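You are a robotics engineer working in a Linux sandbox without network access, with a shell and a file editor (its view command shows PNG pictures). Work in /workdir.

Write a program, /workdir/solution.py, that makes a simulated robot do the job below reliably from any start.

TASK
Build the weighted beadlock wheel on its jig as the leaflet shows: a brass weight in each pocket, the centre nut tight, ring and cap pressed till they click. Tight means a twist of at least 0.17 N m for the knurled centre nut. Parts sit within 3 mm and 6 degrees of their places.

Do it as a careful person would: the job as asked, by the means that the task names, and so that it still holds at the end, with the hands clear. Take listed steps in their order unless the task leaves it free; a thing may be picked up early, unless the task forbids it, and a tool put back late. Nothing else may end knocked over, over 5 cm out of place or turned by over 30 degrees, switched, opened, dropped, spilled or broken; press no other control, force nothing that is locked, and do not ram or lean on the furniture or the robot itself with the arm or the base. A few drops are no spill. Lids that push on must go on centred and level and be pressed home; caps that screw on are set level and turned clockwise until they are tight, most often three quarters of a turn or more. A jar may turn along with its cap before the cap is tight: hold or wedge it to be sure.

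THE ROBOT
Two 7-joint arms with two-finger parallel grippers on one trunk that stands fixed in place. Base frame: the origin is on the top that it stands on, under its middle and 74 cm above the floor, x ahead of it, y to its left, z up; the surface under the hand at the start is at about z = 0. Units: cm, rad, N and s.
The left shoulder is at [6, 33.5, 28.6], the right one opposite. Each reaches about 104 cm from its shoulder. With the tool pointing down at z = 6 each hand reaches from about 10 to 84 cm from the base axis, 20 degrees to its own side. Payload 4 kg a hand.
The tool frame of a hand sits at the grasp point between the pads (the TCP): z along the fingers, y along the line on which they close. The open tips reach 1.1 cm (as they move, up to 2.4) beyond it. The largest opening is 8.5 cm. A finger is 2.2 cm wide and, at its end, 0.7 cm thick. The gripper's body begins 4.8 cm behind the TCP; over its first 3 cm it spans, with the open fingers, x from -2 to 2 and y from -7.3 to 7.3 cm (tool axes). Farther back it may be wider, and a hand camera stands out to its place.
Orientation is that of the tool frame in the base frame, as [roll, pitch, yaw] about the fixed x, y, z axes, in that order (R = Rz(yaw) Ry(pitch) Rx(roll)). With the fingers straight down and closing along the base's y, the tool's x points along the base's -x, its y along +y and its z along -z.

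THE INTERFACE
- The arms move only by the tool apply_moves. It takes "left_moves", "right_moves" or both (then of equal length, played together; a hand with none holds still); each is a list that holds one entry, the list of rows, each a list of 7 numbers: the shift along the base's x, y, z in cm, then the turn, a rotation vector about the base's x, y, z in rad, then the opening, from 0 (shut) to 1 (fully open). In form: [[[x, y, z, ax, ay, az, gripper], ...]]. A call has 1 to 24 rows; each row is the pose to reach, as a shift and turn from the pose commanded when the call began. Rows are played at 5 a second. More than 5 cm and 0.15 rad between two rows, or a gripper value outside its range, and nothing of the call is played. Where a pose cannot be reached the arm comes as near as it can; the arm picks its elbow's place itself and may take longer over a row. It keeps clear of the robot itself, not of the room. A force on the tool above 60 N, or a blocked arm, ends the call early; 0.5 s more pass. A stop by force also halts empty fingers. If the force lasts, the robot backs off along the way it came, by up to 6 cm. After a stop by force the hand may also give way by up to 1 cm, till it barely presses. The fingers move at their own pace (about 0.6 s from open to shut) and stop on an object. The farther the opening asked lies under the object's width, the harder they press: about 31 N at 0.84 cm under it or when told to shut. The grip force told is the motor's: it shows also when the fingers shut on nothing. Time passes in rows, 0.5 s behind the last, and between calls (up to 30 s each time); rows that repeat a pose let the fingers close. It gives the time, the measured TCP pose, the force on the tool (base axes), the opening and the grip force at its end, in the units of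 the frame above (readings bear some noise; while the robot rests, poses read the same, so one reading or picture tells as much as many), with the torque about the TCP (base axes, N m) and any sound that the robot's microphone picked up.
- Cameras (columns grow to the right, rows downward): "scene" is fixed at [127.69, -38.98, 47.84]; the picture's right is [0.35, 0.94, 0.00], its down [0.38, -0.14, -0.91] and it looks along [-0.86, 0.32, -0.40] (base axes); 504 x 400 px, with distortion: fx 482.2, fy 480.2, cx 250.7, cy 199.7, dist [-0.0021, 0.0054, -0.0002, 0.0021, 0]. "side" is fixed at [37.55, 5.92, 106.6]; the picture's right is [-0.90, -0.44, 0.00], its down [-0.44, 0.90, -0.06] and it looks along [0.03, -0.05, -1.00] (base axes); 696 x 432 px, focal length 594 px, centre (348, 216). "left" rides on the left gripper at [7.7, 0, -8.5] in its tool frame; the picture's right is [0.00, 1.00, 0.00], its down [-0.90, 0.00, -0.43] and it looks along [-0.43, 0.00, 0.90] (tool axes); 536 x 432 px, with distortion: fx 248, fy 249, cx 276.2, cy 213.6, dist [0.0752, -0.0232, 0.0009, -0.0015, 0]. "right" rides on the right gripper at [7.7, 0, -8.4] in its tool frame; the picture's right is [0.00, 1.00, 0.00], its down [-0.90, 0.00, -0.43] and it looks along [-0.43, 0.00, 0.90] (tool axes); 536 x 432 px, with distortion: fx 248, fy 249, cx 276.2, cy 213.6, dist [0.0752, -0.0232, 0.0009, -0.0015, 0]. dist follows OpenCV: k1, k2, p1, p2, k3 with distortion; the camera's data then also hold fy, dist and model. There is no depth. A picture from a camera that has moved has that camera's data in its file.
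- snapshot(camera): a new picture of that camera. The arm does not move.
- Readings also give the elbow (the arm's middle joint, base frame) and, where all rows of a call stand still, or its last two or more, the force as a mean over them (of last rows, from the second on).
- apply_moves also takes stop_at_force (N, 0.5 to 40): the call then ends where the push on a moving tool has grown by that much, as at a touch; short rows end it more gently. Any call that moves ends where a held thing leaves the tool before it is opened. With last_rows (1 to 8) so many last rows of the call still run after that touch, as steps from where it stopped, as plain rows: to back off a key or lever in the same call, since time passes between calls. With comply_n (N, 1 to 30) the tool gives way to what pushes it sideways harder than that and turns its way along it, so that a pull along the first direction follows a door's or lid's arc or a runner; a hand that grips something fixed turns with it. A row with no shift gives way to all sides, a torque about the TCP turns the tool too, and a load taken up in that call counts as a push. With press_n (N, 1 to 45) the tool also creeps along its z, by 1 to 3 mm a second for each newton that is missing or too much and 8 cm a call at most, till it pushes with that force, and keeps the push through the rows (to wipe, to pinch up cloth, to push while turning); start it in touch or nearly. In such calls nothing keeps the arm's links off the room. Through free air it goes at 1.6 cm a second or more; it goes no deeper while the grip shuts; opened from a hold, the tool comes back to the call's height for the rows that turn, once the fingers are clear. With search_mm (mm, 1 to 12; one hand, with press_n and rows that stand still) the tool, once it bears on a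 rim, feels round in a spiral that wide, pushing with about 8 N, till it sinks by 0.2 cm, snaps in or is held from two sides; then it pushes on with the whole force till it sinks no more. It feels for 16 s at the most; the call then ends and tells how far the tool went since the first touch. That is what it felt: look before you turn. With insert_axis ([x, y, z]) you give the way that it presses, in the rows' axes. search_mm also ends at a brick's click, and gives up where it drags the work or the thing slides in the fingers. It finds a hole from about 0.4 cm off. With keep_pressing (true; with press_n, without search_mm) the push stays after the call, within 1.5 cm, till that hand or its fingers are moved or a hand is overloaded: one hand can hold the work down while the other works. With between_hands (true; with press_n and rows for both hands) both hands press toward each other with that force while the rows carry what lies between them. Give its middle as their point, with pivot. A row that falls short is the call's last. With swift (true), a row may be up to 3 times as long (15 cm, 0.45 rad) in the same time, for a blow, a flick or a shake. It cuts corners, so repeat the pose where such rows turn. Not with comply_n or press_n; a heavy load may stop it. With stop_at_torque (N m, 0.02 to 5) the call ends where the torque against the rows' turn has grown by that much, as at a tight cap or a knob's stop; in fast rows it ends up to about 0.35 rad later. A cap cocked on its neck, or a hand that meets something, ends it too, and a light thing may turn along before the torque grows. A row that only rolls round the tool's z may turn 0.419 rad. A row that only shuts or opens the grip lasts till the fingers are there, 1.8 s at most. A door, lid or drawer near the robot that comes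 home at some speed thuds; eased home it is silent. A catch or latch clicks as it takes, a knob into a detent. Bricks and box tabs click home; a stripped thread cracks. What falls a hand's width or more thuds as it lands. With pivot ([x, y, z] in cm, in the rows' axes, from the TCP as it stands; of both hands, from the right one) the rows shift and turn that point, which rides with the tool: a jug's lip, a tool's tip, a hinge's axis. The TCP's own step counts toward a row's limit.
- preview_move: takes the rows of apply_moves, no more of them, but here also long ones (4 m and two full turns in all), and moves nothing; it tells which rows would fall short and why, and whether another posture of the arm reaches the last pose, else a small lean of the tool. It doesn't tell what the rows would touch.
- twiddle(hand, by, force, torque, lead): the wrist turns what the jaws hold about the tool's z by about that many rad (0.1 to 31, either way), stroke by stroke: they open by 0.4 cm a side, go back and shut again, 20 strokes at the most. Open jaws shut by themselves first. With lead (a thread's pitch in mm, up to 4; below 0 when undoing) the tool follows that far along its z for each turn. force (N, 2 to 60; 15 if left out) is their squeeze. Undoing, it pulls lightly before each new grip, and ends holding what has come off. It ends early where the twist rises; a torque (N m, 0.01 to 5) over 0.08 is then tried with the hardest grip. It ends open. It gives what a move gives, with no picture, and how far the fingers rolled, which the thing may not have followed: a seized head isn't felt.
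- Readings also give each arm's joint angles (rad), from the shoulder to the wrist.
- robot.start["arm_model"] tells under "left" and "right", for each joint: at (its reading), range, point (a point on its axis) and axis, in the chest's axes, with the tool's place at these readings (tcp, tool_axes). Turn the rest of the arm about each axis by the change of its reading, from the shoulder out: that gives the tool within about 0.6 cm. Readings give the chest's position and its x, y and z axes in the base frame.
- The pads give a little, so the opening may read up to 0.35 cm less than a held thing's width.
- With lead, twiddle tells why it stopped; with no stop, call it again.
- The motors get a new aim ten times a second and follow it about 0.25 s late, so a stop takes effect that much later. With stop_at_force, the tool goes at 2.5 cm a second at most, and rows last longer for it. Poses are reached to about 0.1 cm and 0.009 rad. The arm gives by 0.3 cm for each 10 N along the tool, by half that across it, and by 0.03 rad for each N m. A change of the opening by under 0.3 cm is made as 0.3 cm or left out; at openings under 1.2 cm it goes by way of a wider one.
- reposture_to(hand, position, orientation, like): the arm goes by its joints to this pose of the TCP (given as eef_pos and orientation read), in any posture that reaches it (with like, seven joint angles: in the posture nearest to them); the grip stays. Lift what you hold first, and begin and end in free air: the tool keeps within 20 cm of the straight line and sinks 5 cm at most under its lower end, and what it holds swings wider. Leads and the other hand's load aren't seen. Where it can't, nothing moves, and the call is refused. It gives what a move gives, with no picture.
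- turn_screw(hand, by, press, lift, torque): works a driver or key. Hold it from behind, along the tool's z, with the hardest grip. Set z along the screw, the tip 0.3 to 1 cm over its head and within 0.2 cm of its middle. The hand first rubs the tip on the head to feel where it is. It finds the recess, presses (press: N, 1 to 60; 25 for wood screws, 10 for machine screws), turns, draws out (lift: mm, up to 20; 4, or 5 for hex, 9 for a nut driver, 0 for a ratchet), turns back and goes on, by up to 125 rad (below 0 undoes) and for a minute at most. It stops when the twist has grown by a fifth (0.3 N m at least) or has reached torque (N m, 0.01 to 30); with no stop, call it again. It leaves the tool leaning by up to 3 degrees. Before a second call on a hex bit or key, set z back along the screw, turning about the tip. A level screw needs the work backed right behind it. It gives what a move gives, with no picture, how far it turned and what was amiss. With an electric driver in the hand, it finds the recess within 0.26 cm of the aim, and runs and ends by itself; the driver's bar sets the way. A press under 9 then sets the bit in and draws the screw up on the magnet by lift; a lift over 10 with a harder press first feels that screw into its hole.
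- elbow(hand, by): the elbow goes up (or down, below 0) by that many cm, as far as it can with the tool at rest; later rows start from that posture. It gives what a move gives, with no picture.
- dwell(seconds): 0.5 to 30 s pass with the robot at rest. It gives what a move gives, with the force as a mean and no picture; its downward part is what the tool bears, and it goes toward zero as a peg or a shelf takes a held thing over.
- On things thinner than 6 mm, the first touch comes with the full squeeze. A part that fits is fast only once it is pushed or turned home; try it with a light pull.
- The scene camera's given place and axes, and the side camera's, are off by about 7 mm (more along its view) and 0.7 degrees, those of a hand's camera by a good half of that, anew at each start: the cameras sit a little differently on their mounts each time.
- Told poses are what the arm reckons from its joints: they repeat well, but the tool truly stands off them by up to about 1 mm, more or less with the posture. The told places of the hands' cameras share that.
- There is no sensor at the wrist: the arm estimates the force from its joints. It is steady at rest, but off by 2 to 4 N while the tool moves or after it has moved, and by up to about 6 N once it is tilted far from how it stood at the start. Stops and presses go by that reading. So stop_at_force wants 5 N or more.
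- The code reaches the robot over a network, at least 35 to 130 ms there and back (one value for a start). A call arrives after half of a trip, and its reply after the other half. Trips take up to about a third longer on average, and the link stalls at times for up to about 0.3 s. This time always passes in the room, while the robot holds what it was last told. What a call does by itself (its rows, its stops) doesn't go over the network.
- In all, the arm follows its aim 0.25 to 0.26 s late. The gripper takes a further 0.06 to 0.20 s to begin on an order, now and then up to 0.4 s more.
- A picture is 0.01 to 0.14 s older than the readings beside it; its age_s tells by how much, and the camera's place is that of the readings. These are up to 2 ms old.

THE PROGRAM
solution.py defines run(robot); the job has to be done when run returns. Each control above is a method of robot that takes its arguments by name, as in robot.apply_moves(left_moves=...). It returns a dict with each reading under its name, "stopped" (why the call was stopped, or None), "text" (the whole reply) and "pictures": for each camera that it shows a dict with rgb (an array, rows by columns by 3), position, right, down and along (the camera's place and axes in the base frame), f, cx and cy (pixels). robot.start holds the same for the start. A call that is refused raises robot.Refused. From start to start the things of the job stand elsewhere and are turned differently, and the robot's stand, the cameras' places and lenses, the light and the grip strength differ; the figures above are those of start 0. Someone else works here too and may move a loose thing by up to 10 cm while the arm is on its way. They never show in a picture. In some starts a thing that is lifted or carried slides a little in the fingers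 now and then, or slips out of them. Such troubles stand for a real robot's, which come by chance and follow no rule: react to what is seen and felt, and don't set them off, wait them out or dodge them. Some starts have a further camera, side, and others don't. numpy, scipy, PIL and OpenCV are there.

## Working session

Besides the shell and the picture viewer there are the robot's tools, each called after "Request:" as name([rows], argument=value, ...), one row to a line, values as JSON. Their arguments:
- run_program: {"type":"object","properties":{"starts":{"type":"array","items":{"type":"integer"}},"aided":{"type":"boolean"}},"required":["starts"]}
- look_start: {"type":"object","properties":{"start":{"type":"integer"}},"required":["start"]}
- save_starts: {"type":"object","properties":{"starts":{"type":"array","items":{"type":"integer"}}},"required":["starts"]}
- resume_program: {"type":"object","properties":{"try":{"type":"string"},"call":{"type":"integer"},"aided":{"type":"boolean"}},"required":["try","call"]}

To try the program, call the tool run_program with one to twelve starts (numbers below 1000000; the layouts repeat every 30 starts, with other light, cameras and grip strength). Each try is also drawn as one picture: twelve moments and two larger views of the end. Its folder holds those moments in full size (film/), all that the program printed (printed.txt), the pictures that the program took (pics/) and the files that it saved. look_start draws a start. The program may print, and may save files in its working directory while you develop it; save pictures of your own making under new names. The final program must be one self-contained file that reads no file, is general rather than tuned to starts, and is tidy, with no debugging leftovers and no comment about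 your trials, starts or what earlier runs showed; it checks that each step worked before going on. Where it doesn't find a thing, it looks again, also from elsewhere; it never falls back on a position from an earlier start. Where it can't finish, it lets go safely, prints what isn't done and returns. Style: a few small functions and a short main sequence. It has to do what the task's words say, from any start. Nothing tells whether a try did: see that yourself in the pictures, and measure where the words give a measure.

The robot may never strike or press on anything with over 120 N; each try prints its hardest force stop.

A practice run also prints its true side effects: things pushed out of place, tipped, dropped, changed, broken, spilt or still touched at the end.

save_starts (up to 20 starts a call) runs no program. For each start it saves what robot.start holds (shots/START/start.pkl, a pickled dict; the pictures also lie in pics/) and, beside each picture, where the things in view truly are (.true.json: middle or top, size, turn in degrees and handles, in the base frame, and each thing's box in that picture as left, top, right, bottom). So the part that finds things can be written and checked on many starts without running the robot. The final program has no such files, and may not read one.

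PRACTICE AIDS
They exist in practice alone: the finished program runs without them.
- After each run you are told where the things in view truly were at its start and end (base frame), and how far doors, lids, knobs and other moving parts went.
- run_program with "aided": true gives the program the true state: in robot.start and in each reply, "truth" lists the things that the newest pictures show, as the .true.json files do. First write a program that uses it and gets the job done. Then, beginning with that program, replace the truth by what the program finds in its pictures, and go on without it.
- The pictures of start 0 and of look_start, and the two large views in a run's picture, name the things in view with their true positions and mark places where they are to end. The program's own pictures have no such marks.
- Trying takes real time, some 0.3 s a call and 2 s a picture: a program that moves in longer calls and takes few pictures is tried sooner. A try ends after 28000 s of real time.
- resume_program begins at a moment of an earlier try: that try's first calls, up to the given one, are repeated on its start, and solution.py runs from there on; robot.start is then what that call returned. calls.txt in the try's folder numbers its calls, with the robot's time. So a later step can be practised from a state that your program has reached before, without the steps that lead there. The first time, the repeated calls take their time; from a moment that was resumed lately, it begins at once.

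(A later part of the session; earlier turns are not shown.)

```bash
cd /workdir; wc -l src/*.py; cat src/a_base.py
```

```text
  348 src/a_base.py
   88 src/b_view.py
   56 src/c_survey.py
  218 src/d_fit.py
  111 src/e_plan.py
  207 src/f_bench.py
  283 src/g_handle.py
  260 src/h_build.py
 1571 total
"""Builds the weighted beadlock wheel on its jig. Lengths are in cm, angles in rad, forces in N."""
from contextlib import suppress
from dataclasses import dataclass, field
from functools import cache, cached_property
from heapq import heapify, heappop, heappush
from itertools import islice, product

import cv2
import numpy as np
from scipy import ndimage
from scipy.optimize import least_squares
from scipy.spatial.distance import cdist
from scipy.spatial.transform import Rotation

UP = np.array([0.0, 0.0, 1.0])
FLAT = np.eye(3)[:2]
DIRECTIONS = np.arange(24) * np.pi / 12
FULL_OPENING = 8.5
CAMERA = np.array([7.7, 0, -8.5])  # in the tool's frame
UPPER_ARM, FOREARM, WRIST = 42.1, 31.4, 31.0  # the last from wrist to TCP
CLEAR_ROWS = 245  # picture rows above the fingers
COLOURS = 'mat', 'brass', 'wood', 'red', 'blue', 'dark', 'pale', 'glare'
EDGE = 1.0  # contrast of a faint edge
STATIONS = ((38, -1.0, (-2.0, 0, 2.0)), (38, -0.4, (2.2, 0, -2.2)),  # radius, swing, turns of the wrist
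            (38, 0.5, (-2.0, 1.6)), (60, -0.55, (1.6, -1.6)))
FOUND, SURE = 0.17, 0.33  # the least quality of a fit that counts, and of one that leaves no doubt
TIGHT = -0.35  # the overlap with the generous shapes of its neighbours at which a last grasp is still felt for
SLIDES = np.arange(-40, 41) * 0.03
CELL = 0.25
GRID = np.stack(np.meshgrid(np.arange(-8, 96, CELL), np.arange(-72, 72, CELL), 0, indexing='ij'), -1)[:, :, 0]


@dataclass
class Part:
    colours: tuple       # the colours that it may show
    profile: list        # stacked tubes: inner radius, outer radius, bottom, top
    signs: list          # how it shows from above: colours, height, inner radius, outer radius
    width: float = 0.0   # between the pads
    tip: float = 0.0     # height of the fingertips over its underside
    floor: float = 0.1   # the lowest that a corner of a leaning finger may come
    wall: float = 0.0    # how far off its axis it is gripped
    seat: float = 0.0    # height of its underside in the wheel
    slack: float = 0.15  # how far over its seat it may come to a stop

    @property
    def radius(self):
        return max(tube[1] for tube in self.profile)

    @property
    def height(self):
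        return max(tube[3] for tube in self.profile)


MAT, BRASS, RED, BLUE, DARK, PALE = ('mat',), ('brass',), ('red',), ('blue',), ('dark',), ('pale',)
GREY = DARK + PALE
PARTS = {
    'jig': Part(GREY, [(0, 4.8, 0, 0.8), (0, 1.6, 0.8, 3.0)],
                [(GREY, 0.8, 2, 4.5), (GREY, 2.6, 0, 1.5), (MAT, 0.8, 5.2, 6)]),
    'hub': Part(BLUE, [(0, 0.75, 0, 0.85), (0, 1.2, 0.85, 1.0), (0, 0.67, 1.0, 3.1), (0, 0.36, 3.1, 7.8)],
                [(BLUE, 0.8, 0, 0.7)], width=1.4, tip=1.3, floor=1.2, seat=2.2),
    'disc': Part(BRASS, [(0.77, 2.47, 0.05, 0.69)], [(BRASS, 0.8, 1, 2.3)], width=5.0, tip=0.15, seat=3.3),
    'inner rim': Part(GREY, [(0.7, 2.82, 0.1, 0.36), (0.7, 2.32, 0.36, 1.76)],
                      [(PALE, 0.8, 2.2, 2.7), (GREY, 1.6, 0, 2.2), (MAT, 0, 3.5, 4.2)],
                      width=4.7, tip=0.7, floor=0.5, seat=4.0),
    'weight': Part(BRASS, [(0, 0.52, 0.03, 2.04), (0, 0.4, 2.04, 2.2)], [(BRASS, 1.6, 0, 0.4)],
                   width=1.1, tip=1.4, seat=4.4, slack=0.22),
    'plate': Part(PALE, [(0.38, 2.3, 0.05, 0.28), (0.38, 0.77, 0.28, 1.1)], [(PALE, 0, 0.8, 2), (MAT, 0, 2.6, 3)],
                  width=1.6, tip=0.45, floor=0.4, seat=6.6),
    'tyre': Part(GREY, [(2.41, 5.35, 0.03, 3.73)], [(DARK, 3.8, 2.8, 5.2), (MAT, 0, 7.5, 8.5)],
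                 width=3.15, tip=2.75, floor=1.5, wall=3.77, seat=4.4),
    'outer rim': Part(GREY, [(1.92, 2.87, 0.45, 0.82), (1.92, 2.13, 0.82, 1.22), (0.39, 1.08, 0, 1.22)],
                      [(PALE, 0.8, 2.2, 2.7), (GREY, 0.8, 0, 1), (MAT, 0, 3.5, 4.2)],
                      width=5.7, tip=0.25, seat=7.8, slack=0.3),
    'ring': Part(RED, [(2.22, 2.83, 0.05, 0.49)], [(RED, (0, 2.6), 2.2, 2.85)], width=5.7, tip=0.1, seat=8.7),
    'nut': Part(GREY, [(0.4, 1.14, 0.07, 1.08), (0.4, 0.74, 1.08, 1.53)], [(DARK, 0.8, 0, 1), (MAT, 0, 2, 2.6)],
                width=2.4, tip=0.2, seat=9.7),
    'cap': Part(RED, [(0.85, 1.13, 0.06, 0.6), (0, 1.13, 0.6, 0.88), (0, 0.97, 0.88, 1.2)],
                [(RED, 0.8, 0, 1), (MAT, 0, 2, 2.6)], width=2.3, tip=0.3, seat=10.2),
}
ORDER = 'hub', 'disc', 'inner rim', *['weight'] * 6, 'plate', 'tyre', 'outer rim', 'ring', 'nut', 'cap'
SHAFT_TOP, BLOCK_TOP, REST_TOP = 10.0, 1.2, 2.2
TOPPLING = 'hub', 'weight', 'nut', 'cap'
# How far up its axis a part is gripped that lies the wrong way, and how far the hand may lean to set it down.
RIGHTING = {'hub': (2.3, -1.1, 0.75), 'weight': (1.2, -0.75, 0.62),
            'nut': (0.65, -0.98, 0.66), 'cap': (0.6, -0.98, 0.66)}
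# Where a small part may come to rest on the wheel: how far from the shaft, and at which heights.
PERCHES = {'weight': (1.4, (5.8, 6.6)), 'nut': (4.3, (8.15,)), 'cap': (4.3, (8.15,))}


@dataclass(eq=False)
class Thing:
    name: str
    position: np.ndarray  # the middle of its underside
    axis: np.ndarray = field(default_factory=UP.copy)
    quality: float = 0.0

    @property
    def part(self):
        return PARTS[self.name]

    @property
    def middle(self):
        return self.position + self.axis * self.part.height / 2

    @property
    def bulk(self):
        """As the middle, but for the hub in its thick end."""
        return self.position + self.axis * min(self.part.height / 2, 1.2)

    @property
    def upright(self):
        return self.axis[2] > 0.99

    @property
    def leaning(self):
        return self.name not in TOPPLING and not self.upright and not self.upturned

    @property
    def upturned(self):
        return self.axis[2] < -0.5

    @property
    def on_wheel(self):
        return self.ground > 3.1

    @cached_property
    def ground(self):
        return balls_of(self)[:, 2].min()

    @property
    def reversed(self):
        return Thing(self.name, self.position + self.axis * self.part.height, -self.axis, self.quality)

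    @cached_property
    def frame(self):
        return Rotation.align_vectors([self.axis], [UP])[0].as_matrix()


class Failed(Exception):
    """A step did not work; it may be tried again."""


class Dropped(Failed):
    """A part fell, and has to be looked for."""


class Stuck(Exception):
    """The job cannot go on."""


# ---------------------------------------------------------------- geometry

def wrap(angle):
    return (angle + np.pi) % (2 * np.pi) - np.pi


def heading(angle):
    return np.stack([np.cos(angle), np.sin(angle), 0 * angle], -1)


def at_height(point, z):
    return np.array([point[0], point[1], z], float)


def apart(a, b):
    """Distance as seen from above."""
    return np.linalg.norm(np.asarray(a)[..., :2] - np.asarray(b)[..., :2], axis=-1)


def tool_axes(yaw, tilt=0.0):
    """Fingers down, the camera toward yaw, the wrist leaning toward the camera by tilt."""
    c, s, upright, leaning = np.cos(yaw), np.sin(yaw), np.cos(tilt), np.sin(tilt)
    return np.array([[c * upright, s, -c * leaning], [s * upright, -c, -s * leaning], [-leaning, 0, -upright]])


def backed_off(position, axes, rise):
    return position + axes[:, 2] * rise / axes[2, 2]


def tip_reach(width):
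    """How far the fingertips stand beyond the TCP at an opening."""
    return np.sqrt(32.66 - (width / 2 - 0.6) ** 2) - 3.3


# ---------------------------------------------------------------- the arms

class Arm:
    def __init__(self, robot, hand):
        self.robot, self.hand = robot, hand
        self.side = 1 if hand == 'left' else -1
        self.shoulder = np.array([6.0, 33.2 * self.side, 28.6])
        self.reading = robot.start
        self.asked = min(self.opening, FULL_OPENING)
        self.mount = np.zeros(6)
        self.jig = None   # where this arm's readings have the jig
        self.load = None  # the thing in the fingers, in the tool's frame
        self.sighted = None  # how it showed when it was taken
        self.trail = []  # the poses by which it came
        self.clicks = 0

    @property
    def position(self):
        return np.array(self.reading[self.hand + '_eef_pos'])

    @property
    def axes(self):
        return Rotation.from_euler('xyz', self.reading[self.hand + '_orientation']).as_matrix()

    @property
    def opening(self):
        return self.reading[self.hand + '_opening']

    @property
    def joints(self):
        return self.reading[self.hand + '_joint angles']

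    @property
    def yaw(self):
        return np.arctan2(self.axes[0, 1], -self.axes[1, 1])

    @property
    def tilt(self):
        return np.arcsin(-self.axes[2, 0])

    def outward(self, point):
        return np.arctan2(point[1] - self.shoulder[1], point[0] - self.shoulder[0])

    def station(self, radius, swing, z):
        """A point by its distance from the shoulder and its swing away from the other arm."""
        return at_height(self.shoulder + radius * heading(swing * self.side), z)

    def drawn_in(self, direction):
        """A pose high over everything on the table."""
        return at_height(self.shoulder + 39 * heading(direction), 35), direction, 0.0

    def told(self, words):
        return words in self.reading['text']

    def play(self, poses, **options):
        """Runs through the poses; tells whether the last one was reached."""
        for first in range(0, len(poses), 23):
            rows = np.array([[*(p - self.position), *Rotation.from_matrix(axes @ self.axes.T).as_rotvec(),
                              self.asked / FULL_OPENING] for p, axes in poses[first:first + 23]])
            if np.linalg.norm(rows[0, :3]) > 4.5 or np.linalg.norm(rows[0, 3:6]) > 0.14:
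                rows = np.vstack([[*rows[0, :6] / 2, rows[0, 6]], rows])
            self.reading = self.robot.apply_moves(**{self.hand + '_moves': [rows.tolist()]}, **options)
            self.clicks += self.told('snap')
            if self.load and self.told('left the tool'):
                lost, self.load = self.load, None
                self.open_to(lost.part.width + 0.6)
                raise Dropped(f'the {lost.name} slipped out of the fingers')
            if self.reading['stopped'] or self.told('out of reach'):
                return False
        return True

    def line(self, position, axes=None, step=4.0, **options):
        shift = position - self.position
        turn = Rotation.from_matrix((self.axes if axes is None else axes) @ self.axes.T).as_rotvec()
        rows = int(max(np.linalg.norm(shift) / step, np.linalg.norm(turn) / 0.12)) + 1
        return self.play([(self.position + t * shift, Rotation.from_rotvec(t * turn).as_matrix() @ self.axes)
                          for t in np.arange(1, rows + 1) / rows], **options)

    def route(self, goal, height=0.0, origin=None):
        """Poses that back off to a height, swing the wrist round the shoulder and come in along the fingers.

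        Goal and origin are each a position, a yaw and a tilt."""
        def polar(place, yaw, tilt, height):
            place = backed_off(place, tool_axes(yaw, tilt), max(height - place[2], 0))
            wrist = place - WRIST * tool_axes(yaw, tilt)[:, 2]
            return [apart(wrist, self.shoulder), self.outward(wrist), place[2], wrap(yaw - self.outward(wrist)), tilt]

        def pose(radius, swing, z, turn, tilt):
            axes = tool_axes(swing + turn, tilt)
            return at_height(self.shoulder + radius * heading(swing) + WRIST * axes[:, 2], z), axes

        roll = 0 if origin else -self.side * self.joints[6]
        origin = origin or (self.position, self.yaw, self.tilt)
        marks = np.array([polar(*origin, 0), polar(*origin, height), polar(*goal, height), polar(*goal, 0)])
        marks[:2, 3] = roll + wrap(marks[:2, 3] - roll)
        poses = [pose(*marks[0])]
        for begin, end in zip(marks, marks[1:]):
            d = abs(end - begin)
            length = np.linalg.norm([d[0], d[1] * max(begin[0], end[0]), d[2]])
            length += WRIST * np.hypot(d[4], (d[1] + d[3]) * max(abs(begin[4]), abs(end[4])))
            rows = int(np.ceil(max(length / 3, np.hypot(d[1] + d[3], d[4]) / 0.13)))
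            poses += [pose(*mark) for mark in np.linspace(begin, end, rows + 1)[1:]]
        return poses

    def settle(self, position, axes):
        """Goes to a pose nearby as exactly as the arm can."""
        self.line(position, axes)
        for _ in range(2):
            if np.linalg.norm(position - self.position) > 0.04:
                self.line(0.3 * self.position + 0.7 * position, axes)

    def feel(self, position, axes=None, step=0.25):
        """Goes slowly and stops at a touch; tells whether the way was free."""
        return self.line(position, axes, step, stop_at_force=6)

    def press(self, force, rows=8, **options):
        self.play([(self.position, self.axes)] * rows, press_n=force, **options)

    def back_off(self, rise):
        self.line(backed_off(self.position, self.axes, rise), step=2)

    def rise_to(self, z):
        for _ in range(3):
            if self.position[2] < z - 0.3:
                self.line(at_height(self.position, z), step=1.5)

    def retrace(self):
        """Goes back the way that it came."""
        if self.trail:
            last = np.argmin([np.linalg.norm(place - self.position) for place, _ in self.trail])
            self.line(*self.trail[last], step=2)
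            self.play(self.trail[last::-1])

    def unfold(self):
        """Brings an arm whose shoulder is turned over backward into the usual posture."""
        if self.joints[1] < -0.1 or abs(self.joints[0]) > 1.7:
            self.rise_to(36)
            place = self.station(38, -0.2, 38)
            orientation = Rotation.from_matrix(tool_axes(self.outward(place))).as_euler('xyz')
            self.reading = self.robot.reposture_to(hand=self.hand, position=place.tolist(),
                                                   orientation=orientation.tolist(), like=[0.2, 0.3, 0, 1.3, 0, 1.5, 0])

    @property
    def held(self):
        """The load as it stands in the room."""
        return Thing(self.load.name, self.position + self.axes @ self.load.position, self.axes @ self.load.axis)

    def over(self, point):
        """How far the load stands over a point; the readings leave out that the arm gives under a push."""
        return self.held.position[2] + 0.02 * self.reading[self.hand + '_wrist_force'][2] - point[2]

    def take_in(self, thing):
        self.load = Thing(thing.name, (thing.position - self.position) @ self.axes, thing.axis @ self.axes)

    def let_go(self, gap=0.9):
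        self.load = None
        self.open_to(self.opening + gap)

    def open_to(self, width):
        self.asked = float(np.clip(width, 0, FULL_OPENING))
        self.play([(self.position, self.axes)])

    def look(self):
        return View(self.robot.snapshot(camera=self.hand)['pictures'][self.hand], self)
```

```bash
cd /workdir; cat src/d_fit.py src/f_bench.py
```

```text
# ---------------------------------------------------------------- fitting a part's shape to close views

def circle(radius, z, spacing):
    count = int(np.clip(2 * np.pi * radius / spacing, 6, 160))
    angles = np.arange(count) * 2 * np.pi / count
    return radius * heading(angles) + z * UP, heading(angles + np.pi / 2)


def in_sight(thing, view, local):
    """Which points of a thing neither it nor the fingers hide from the camera."""
    eye = (view.eye - thing.position) @ thing.frame
    rays = (eye - local) / np.linalg.norm(eye - local, axis=1, keepdims=True)
    path = local[:, None] + rays[:, None] * np.geomspace(0.1, 7, 45)[:, None]
    radius, z = np.hypot(path[..., 0], path[..., 1]), path[..., 2]
    position, axes, opening = view.hand
    hidden = hand_gap(thing.position + path @ thing.frame.T, position, axes, hand_boxes(opening)[:3]) < -0.02
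    for inner, outer, bottom, top in thing.part.profile:
        hidden |= (radius >= inner + 0.02 * (inner > 0)) & (radius < outer - 0.02) & (z > bottom) & (z < top)
    pixels = view.project(thing.position + local @ thing.frame.T)
    return ~hidden.any(1) & (pixels > 4).all(1) & (pixels < np.array(view.rgb.shape[1::-1]) - 5).all(1)


def outline(thing, view):
    """The edges of a thing that a view should show: points from its position, and their normals in the picture."""
    eye = (view.eye - thing.position) @ thing.frame
    lines = []
    for inner, outer, bottom, top in thing.part.profile:
        near, far = (top, bottom) if eye[2] > top else (bottom, top)
        lines += [circle(outer, near, 0.15), circle(outer, far, 0.3)] + [circle(inner, near, 0.15)] * (inner > 0)
        if np.hypot(*eye[:2]) > 2 * outer:
            z = np.arange(bottom + 0.15, top - 0.1, 0.15)[:, None]
            for turn in np.array([-1, 1]) * np.arccos(outer / np.hypot(*eye[:2])):
                lines.append((outer * heading(np.arctan2(eye[1], eye[0]) + turn) + z * UP, 0 * z + UP))
    local, tangents = map(np.vstack, zip(*lines))
    seen = in_sight(thing, view, local)
    points, tangents = local[seen] @ thing.frame.T, tangents[seen] @ thing.frame.T
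    along = view.project(thing.position + points + 0.05 * tangents) - view.project(thing.position + points)
    return points, along[:, ::-1] * [1, -1] / (np.linalg.norm(along, axis=1, keepdims=True) + 1e-9)


def skin(thing, view):
    """Points on the faces of a thing that a view should show, from its position."""
    local = np.vstack([circle(radius, z, 0.4)[0] for inner, outer, bottom, top in thing.part.profile
                       for radius, z in [*product([(inner + outer) / 2], (bottom, top)), (outer, (bottom + top) / 2)]])
    return local[in_sight(thing, view, local)] @ thing.frame.T


def contrast(view, pixels, normals):
    """How much more the picture changes across an edge than along it."""
    def change(step):
        return np.linalg.norm(view.sample(view.tone, pixels + step) - view.sample(view.tone, pixels - step), axis=-1)
    return np.maximum(change(normals) - change(normals[..., ::-1] * [1, -1]), 0)


def nearest_edges(view, points, normals, reach):
    """For each point the strongest edge within reach pixels, and its strength."""
    steps = np.arange(-reach, reach + 0.01, 0.25)
    pixels = view.project(points)
    strength = contrast(view, pixels[:, None] + normals[:, None] * steps[:, None], normals[:, None])
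    strength = ndimage.gaussian_filter1d(strength, 1.5, axis=1)
    peak = np.clip(strength.argmax(1), 1, len(steps) - 2)
    before, top, after = (strength[np.arange(len(peak)), peak + i] for i in (-1, 0, 1))
    offset = steps[peak] + 0.125 * np.clip((after - before) / (2 * top - before - after + 1e-9), -2, 2)
    return pixels + normals * offset[:, None], top * (top >= np.maximum(before, after))


def match(thing, views, shifts):
    """How well edges and colour agree with the views, for each of some shifts of a thing."""
    edges, hues = [np.zeros((len(shifts), 1))], [np.zeros((len(shifts), 1))]
    origins = (thing.position + shifts)[:, None]
    for view in views:
        (points, normals), faces = outline(thing, view), skin(thing, view)
        if len(points) and len(faces):
            strength = contrast(view, view.project(origins + points), normals)
            edges.append(strength / (strength + EDGE))
            hues.append(view.sample(view.suits(thing.part.colours), view.project(origins + faces)))
    return np.hstack(edges).mean(1) * np.hstack(hues).mean(1)


def sweep(thing, views, steps, span):
    """The best fitting pose on a grid of shifts round a thing."""
    counts = [np.arange(-int(s / 0.12), int(s / 0.12) + 1) * 0.12 for s in span]
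    shifts = np.stack(np.meshgrid(*counts), -1).reshape(-1, len(span)) @ np.array(steps)
    score = match(thing, views, shifts)
    return Thing(thing.name, thing.position + shifts[score.argmax()], thing.axis, score.max())


def refine(thing, views, shifts, turns=()):
    """Draws a thing's outline onto the edges nearby, by the given shifts and turns about its middle."""
    shifts, turns = np.reshape(shifts, (-1, 3)), np.reshape(turns, (-1, 3))

    def moved(x, points):
        turn = Rotation.from_rotvec(x[len(shifts):] @ turns / 2)
        return thing.middle + x[:len(shifts)] @ shifts + turn.apply(points - thing.middle)

    def errors(x):
        return np.concatenate([x] + [((view.project(moved(x, points)) - pixels) * normals).sum(1) * trust
                                     for view, points, normals, pixels, trust in pairs])

    for reach in (2.5, 1.5, 1.5):
        pairs = []
        for view in views:
            points, normals = outline(thing, view)
            if len(points):
                pixels, strength = nearest_edges(view, thing.position + points, normals, reach)
                pairs.append((view, thing.position + points, normals, pixels, strength / (strength + EDGE)))
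        x = least_squares(errors, np.zeros(len(shifts) + len(turns)), loss='soft_l1', f_scale=0.2).x
        position, ahead = moved(x, np.array([thing.position, thing.position + thing.axis]))
        thing = Thing(thing.name, position, ahead - position)
    thing.quality = match(thing, views, np.zeros((1, 3)))[0]
    return thing


def lying(thing, direction):
    """A standing part laid on its side; the hub rests on its flange and its tip."""
    part, along = thing.part, heading(direction)
    if thing.name == 'hub':
        return Thing('hub', thing.position + 1.32 * UP - 1.2 * along, np.cos(0.115) * along - np.sin(0.115) * UP)
    return Thing(thing.name, thing.position + part.radius * UP - part.height / 2 * along, along)


def crispness(thing, views):
    """How much of a thing's outline lies right on the crest of an edge."""
    strength = np.concatenate([nearest_edges(view, thing.position + points, normals, 1.25)[1]
                               for view in views for points, normals in [outline(thing, view)] if len(points)] + [[0]])
    return np.mean(strength / (strength + EDGE))


def face_down(ring, views):
    """Whether the ring's twelve bolt heads are missing from the side that shows."""
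    angles = np.arange(144) * np.pi / 72
    heads = ring.middle + 2.53 * heading(angles) + 0.25 * UP
    return max(abs(np.mean(np.exp(12j * angles) * view.sample(view.tone, view.project(heads))[:, 1]))
               for view in views) < 0.15


def resting(name, place, levels):
    """A part upright, and if it may topple also on its side, at some heights."""
    poses = [Thing(name, at_height(place, z)) for z in levels]
    return poses + [lying(pose, direction) for pose in poses for direction in DIRECTIONS if name in TOPPLING]


def usual_poses(guess, jig):
    """How a part may stand or lie at a place; one that fell over the jig may hang on the shaft or lie on the wheel."""
    name, away = guess.name, apart(guess.position, jig)
    if away < 0.5:
        radius, levels = PERCHES.get(name, (0, ()))
        return [Thing(name, at_height(jig, guess.part.seat + z)) for z in np.arange(0, 2.6, 0.2)] + [
            pose for place in jig + radius * heading(DIRECTIONS[::2]) for pose in resting(name, place, levels)]
    names = ['inner rim', 'outer rim'] if name.endswith('rim') else [name]
    levels = {'weight': [0.8, BLOCK_TOP], 'ring': [REST_TOP]}.get(name, [])
    return [guess] + [Thing(name, at_height(guess.bulk, z)) for z in levels] + [
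        pose for name in names for pose in resting(name, guess.bulk, [0, 0.8] if away < 5.5 else [0])]


def odd_poses(guess, level):
    """How a part may lie on top of something, or lean against it."""
    return resting(guess.name, guess.bulk, level + np.arange(0.4, 2.5, 0.4)) + [
        Thing(guess.name, at_height(guess.bulk, level + guess.part.radius * np.sin(tilt)),
              np.cos(tilt) * UP + np.sin(tilt) * heading(direction))
        for tilt, direction in product((0.17, 0.32, 0.47, 0.62), DIRECTIONS) if guess.name not in TOPPLING]


def best_of(poses, views, count=1):
    return sorted((sweep(pose, views, FLAT, (1.2, 1.2)) for pose in poses), key=lambda thing: -thing.quality)[:count]


def right_way_round(thing, guess, views):
    """Tells the top of a part from its underside where the two have nearly the same outline."""
    if thing.name == 'ring' and not thing.leaning:
        return thing if face_down(thing, views) == thing.upturned else thing.reversed
    if thing.name in ('nut', 'cap'):
        other = refine(thing.reversed, views, FLAT, () if thing.upright else UP)
        expected = {t: t.upright or t.axis[:2] @ guess.axis[:2] > 0.7 for t in (thing, other)}
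        return max(expected, key=lambda t: crispness(t, views) * (1 + 0.14 * expected[t]))
    return thing


def recognise(guess, views, jig):
    """The part and pose that best explain close views of a place."""
    thing, = best_of(best_of(usual_poses(guess, jig), views), views)
    return right_way_round(refine(thing, views, FLAT, () if thing.upright else UP), guess, views)


def recognise_odd(guess, views):
    """As recognise, for a part that fell or was pushed onto something."""
    poses = odd_poses(guess, guess.part.seat - 0.7 if guess.on_wheel else 0)
    things = [refine(pose, views, np.eye(3), FLAT if pose.name not in TOPPLING else () if pose.upright else UP)
              for pose in best_of(poses, views, 4)]
    thing = max(things, key=lambda thing: thing.quality)
    thing = refine(Thing(thing.name, thing.position), views, np.eye(3)) if thing.upright else thing
    return right_way_round(thing, guess, views)


def calibrate(arm, views, jig):
    """Finds how the hand's camera sits, and where this arm has the jig, from the far rim of the jig's base."""
    rim, tangents = circle(4.82, 0.6, 0.25)

    def errors(x):
        return np.concatenate([x[:3] * 0.75, x[3:6] * 40] + [
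            ((view.correct(x[:6]).project(at_height(x[6:], 0) + points) - pixels) * normals).sum(1)
            for view, points, normals, pixels in pairs])

    x = np.r_[arm.mount, jig[:2]]
    for reach in (16, 10, 6, 3, 2):
        pairs, centre = [], at_height(x[6:], 0)
        for view in views:
            pixels = view.correct(x[:6]).project(centre + rim)
            normals = (view.project(centre + rim + 0.05 * tangents) - pixels)[:, ::-1] * [1, -1]
            normals /= np.linalg.norm(normals, axis=1, keepdims=True) + 1e-9
            pixels, strength = nearest_edges(view, centre + rim, normals, reach)
            use = (strength > EDGE / 2) & (((view.eye - centre - rim) * rim)[:, :2].sum(1) < 0)
            use &= in_sight(Thing('jig', centre), view, rim + 0.2 * UP)
            pairs.append((view, rim[use], normals[use], pixels[use]))
        x = least_squares(errors, x, loss='soft_l1', f_scale=0.3, x_scale=[1, 1, 1, 0.05, 0.05, 0.05, 1, 1]).x
    return x[:6], at_height(x[6:], 0), np.median(abs(errors(x)))


# ---------------------------------------------------------------- the bench

class Bench:
    """The two arms and what is known of the table."""

    def __init__(self, robot):
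        self.arms = [Arm(robot, 'left'), Arm(robot, 'right')]
        self.active, self.refused = self.arms[1], robot.Refused
        self.survey, self.jig, self.scenery = None, None, robot_balls()
        self.loose, self.built, self.fallen = [], [], []
        self.failed_grasps, self.disturbed = [], False
        self.pockets, self.filled = np.arange(6) * np.pi / 3, np.zeros(6, bool)  # directions, and which hold a weight

    def other(self, arm):
        return self.arms[arm is self.arms[0]]

    def serves_jig(self, arm):
        return 27.5 < apart(arm.shoulder, self.jig) < 66

    def wanted(self, name):
        return ORDER.count(name) - sum(thing.name == name for thing in self.built)

    def missing(self):
        return [name for name in dict.fromkeys(ORDER) if self.wanted(name) > 0]

    def parking(self, arm):
        """Out to the side where the mat goes on; else a wall may be there, and the arm points ahead."""
        return arm.drawn_in(0.7 * arm.side * bool(self.survey and self.survey.shows_mat(arm.station(34, 0.8, 0))))

    def obstacles(self, arm, but=()):
        idle = self.other(arm)
        place, yaw, _ = self.parking(idle)
        joints = *links(idle, place, tool_axes(yaw))[0], place + 3 * UP
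        return np.vstack([self.scenery, balls(link_points(joints), 6), balls([idle.shoulder], 6.6)]
                         + [balls_of(thing) for thing in self.loose + self.built if thing not in but])

    def way(self, arm, *goal):
        """Poses that lead to a goal, if need be by stops with the hand upright or drawn in high; None if none do."""
        obstacles, opening = self.obstacles(arm), max(arm.opening, arm.asked)
        stops = [None, (at_height(arm.position, 14), arm.yaw, 0), arm.drawn_in(arm.outward(arm.position)),
                 arm.drawn_in(arm.outward(goal[0])), (at_height(goal[0], 14), goal[1], 0), goal]

        @cache
        def way_to(stop):
            position, yaw, tilt = stops[stop]
            if room(arm, position, tool_axes(yaw, tilt), opening, obstacles, arm.load, slack=1) > 0:
                for before in range(stop):
                    begin = way_to(before) if before else []
                    if begin is not None and (end := clear_route(arm, stops[stop], obstacles, opening, stops[before])):
                        return begin + end
        return way_to(len(stops) - 1)

    def swing(self, arm, position, yaw, tilt):
        poses = self.way(arm, position, yaw, tilt)
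        if not poses:
            raise Failed(f'the {arm.hand} arm found no way to {position.round()}')
        arrived = arm.play(poses[1:])
        if arrived or np.linalg.norm(arm.position - poses[0][0]) > 5:
            arm.trail = poses
        if not arrived:
            arm.retrace()
            raise Failed(f'the {arm.hand} arm was held up on its way')

    def park(self, arm):
        if np.linalg.norm(arm.position - self.parking(arm)[0]) > 2:
            arm.asked = 4.0
            self.swing(arm, *self.parking(arm))

    def travel(self, arm, position, yaw, tilt=0.0):
        self.park(self.other(arm))
        self.active = arm
        self.swing(arm, position, yaw, tilt)

    def overview(self, shift=0.0):
        """Views from high up, farther out only where the nearer ones show the mat."""
        views = []
        for arm in self.active, self.other(self.active):
            for radius, swing, turns in STATIONS:
                place = arm.station(radius, swing, 33)
                if len(turns) == 3 or Survey(views, heights=[0]).shows_mat(place):
                    for turn in turns:
                        self.travel(arm, place, arm.outward(place) + turn + shift)
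                        views.append(arm.look())
        return views

    def take_stock(self, views):
        self.survey = Survey(views)
        if self.jig is None:
            self.jig = self.survey.candidates('jig', 1, [])[0].position
            self.built = [Thing('jig', self.jig)]
        self.scenery = np.vstack([robot_balls(), scenery_balls(self.survey, self.jig)])
        self.loose = []
        for name in 'tyre', 'hub', 'disc', 'ring', 'cap', 'plate', 'inner rim', 'outer rim', 'nut', 'weight':
            self.loose += self.survey.candidates(name, self.wanted(name), self.loose + self.built)

    def calibrate(self, arm):
        obstacles, views = self.obstacles(arm), []
        for turn in (-2.2, -0.75, 0.75, 2.2):
            yaw = arm.outward(self.jig) + turn
            for back, aside, z in ((0, 0, 11), (6, 5 * np.sign(turn), 15)):
                places = [self.jig + tool_axes(yaw) @ [-back, -aside, -z - more] + away * heading(yaw - turn)
                          for more in (0, 3, 6, 10) for away in (0, 3, 6, 9)]
                for place in [p for p in places if room(arm, p, tool_axes(yaw), arm.opening, obstacles) > 1.5][:1]:
                    self.travel(arm, place, yaw)
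                    views.append(arm.look())
        arm.mount, arm.jig, error = calibrate(arm, views, self.jig)
        if error > 0.5:
            raise Failed('the jig was not found')

    def prepare(self):
        """Surveys the table and calibrates both hand cameras on the jig."""
        for arm in sorted(self.arms, key=lambda arm: -arm.side * arm.position[1]):
            arm.asked = 4.0
            arm.unfold()
            arm.play(arm.route(self.parking(arm), height=33))
        views = self.overview()
        self.take_stock(views)
        for arm in self.active, self.other(self.active):
            self.calibrate(arm)
        self.jig = self.built[0].position = self.active.jig
        self.take_stock([view.correct(view.arm.mount) for view in views])

    def viewpoint(self, thing, arms, turn):
        """A free pose from which a thing shows well, the wrist turned about as asked."""
        options = [(6 * abs(tilt) + 0.3 * distance + 2 * abs(t - turn) + self.bother(arm, thing),
                    arm, arm.outward(thing.position) + t, tilt, distance)
                   for arm in arms for t in np.arange(-2.4, 2.5, 0.3) for tilt in (0, -0.25, 0.25, -0.5, 0.5)
                   for distance in (6, 10, 14, 19, 25)]
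        obstacles = {arm: self.obstacles(arm) for arm in arms}
        for wanted, (_, arm, yaw, tilt, distance) in product((True, False), sorted(options, key=lambda o: o[0])):
            axes = tool_axes(yaw, tilt)
            place = at_height(thing.middle, 3) - axes @ [1, 0, distance]
            if sees(place, axes, thing, obstacles[arm]) == wanted and room(arm, place, axes, 4, obstacles[arm]) > 1.5:
                if self.way(arm, place, yaw, tilt):
                    return arm, place, yaw, tilt
        raise Failed(f'the {thing.name} is out of reach')

    def bother(self, arm, thing):
        """A cost for changing arms and for reaching over to the other arm's side."""
        return 0.5 * (arm is not self.active) + 0.1 * max(-arm.side * thing.position[1] - 12, 0)

    def close_views(self, thing):
        arm, views = self.viewpoint(thing, self.arms, 0)[0], []
        for turn in (-1.2, 1.2) if wrap(arm.yaw - arm.outward(arm.position)) < 0 else (1.2, -1.2):
            arm.asked = 4.0
            self.travel(*self.viewpoint(thing, [arm], turn))
            views.append(arm.look())
        return views

    def plausible(self, thing):
        """Other parts mimic a part on the wheel, and a weight on the disc, so there it has to fit well."""
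        away, discs = apart(thing.middle, self.jig), [other.position for other in self.loose if other.name == 'disc']
        if thing.name == 'weight' and any(apart(disc, thing.middle) < 2.8 for disc in discs):
            return bool(thing.upright and thing.ground > 0.5 and thing.quality > SURE)
        if thing.name == 'weight' and thing.on_wheel:
            return bool(thing.ground > 5.5 and thing.quality > SURE + 0.05)
        if thing.name in PERCHES and thing.on_wheel and away < 3:
            return bool(away < 0.4 and thing.quality > SURE)
        return bool(thing.quality > FOUND)

    def inspect(self, guess):
        """Looks closely at a likely place, and corrects what is known of it and of its neighbours."""
        views = self.close_views(guess)
        thing = recognise(guess, views, self.jig)
        if (self.disturbed or thing.quality < SURE) and not (thing.on_wheel and thing.name in TOPPLING):
            odd = recognise_odd(thing if thing.quality > FOUND else guess, views)
            thing = odd if odd.quality > max(SURE, 1.2 * thing.quality) else thing
        self.loose.remove(guess)
        for i, other in enumerate(self.loose):
            if other.name == thing.name != guess.name:
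                self.loose[i] = Thing(guess.name, other.position)
            elif apart(other.position, guess.position) < 6 + other.part.radius:
                better = recognise(other, views, self.jig)
                self.loose[i] = better if self.plausible(better) and better.name == other.name else other
        if not self.plausible(thing):
            return None
        self.loose.append(thing)
        if thing.name == 'disc' and not self.weights_on(thing):
            weight = sweep(Thing('weight', thing.position + 0.7 * UP), views, FLAT, (2.4, 2.4))
            weight = refine(weight, views, FLAT)
            self.loose += [weight] * self.plausible(weight)
        return thing

    def weights_on(self, thing, margin=0.0):
        return [other for other in self.loose
                if other.name == 'weight' and apart(other.middle, thing.position) < thing.part.radius + margin]

    def awkwardness(self, thing):
        """What lies on the wheel goes first; what is by the mast or on its side is left till there is more room."""
        return 9 * max(16 - apart(thing.position, [0, 0]), 0) + 99 * (not thing.upright) - 999 * thing.on_wheel \
            + self.bother(self.active, thing) - self.active.side * thing.position[1]

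    def find(self, name):
        """A part's exact pose; where it is not at its likely places, the table is surveyed again."""
        spare, self.fallen = self.fallen, []
        for shift in (0.3, -0.3, 0.15, None):
            while (guesses := [thing for thing in self.loose if thing.name == name]) or spare:
                if not guesses:
                    self.loose.append(spare.pop(0))
                elif (thing := self.inspect(min(guesses, key=self.awkwardness))) and thing.name == name:
                    return thing
            if shift:
                self.take_stock(self.overview(shift))
                spare = self.survey.candidates(name, 2, self.loose + self.built)
        raise Stuck(f'the {name} was not found')
```

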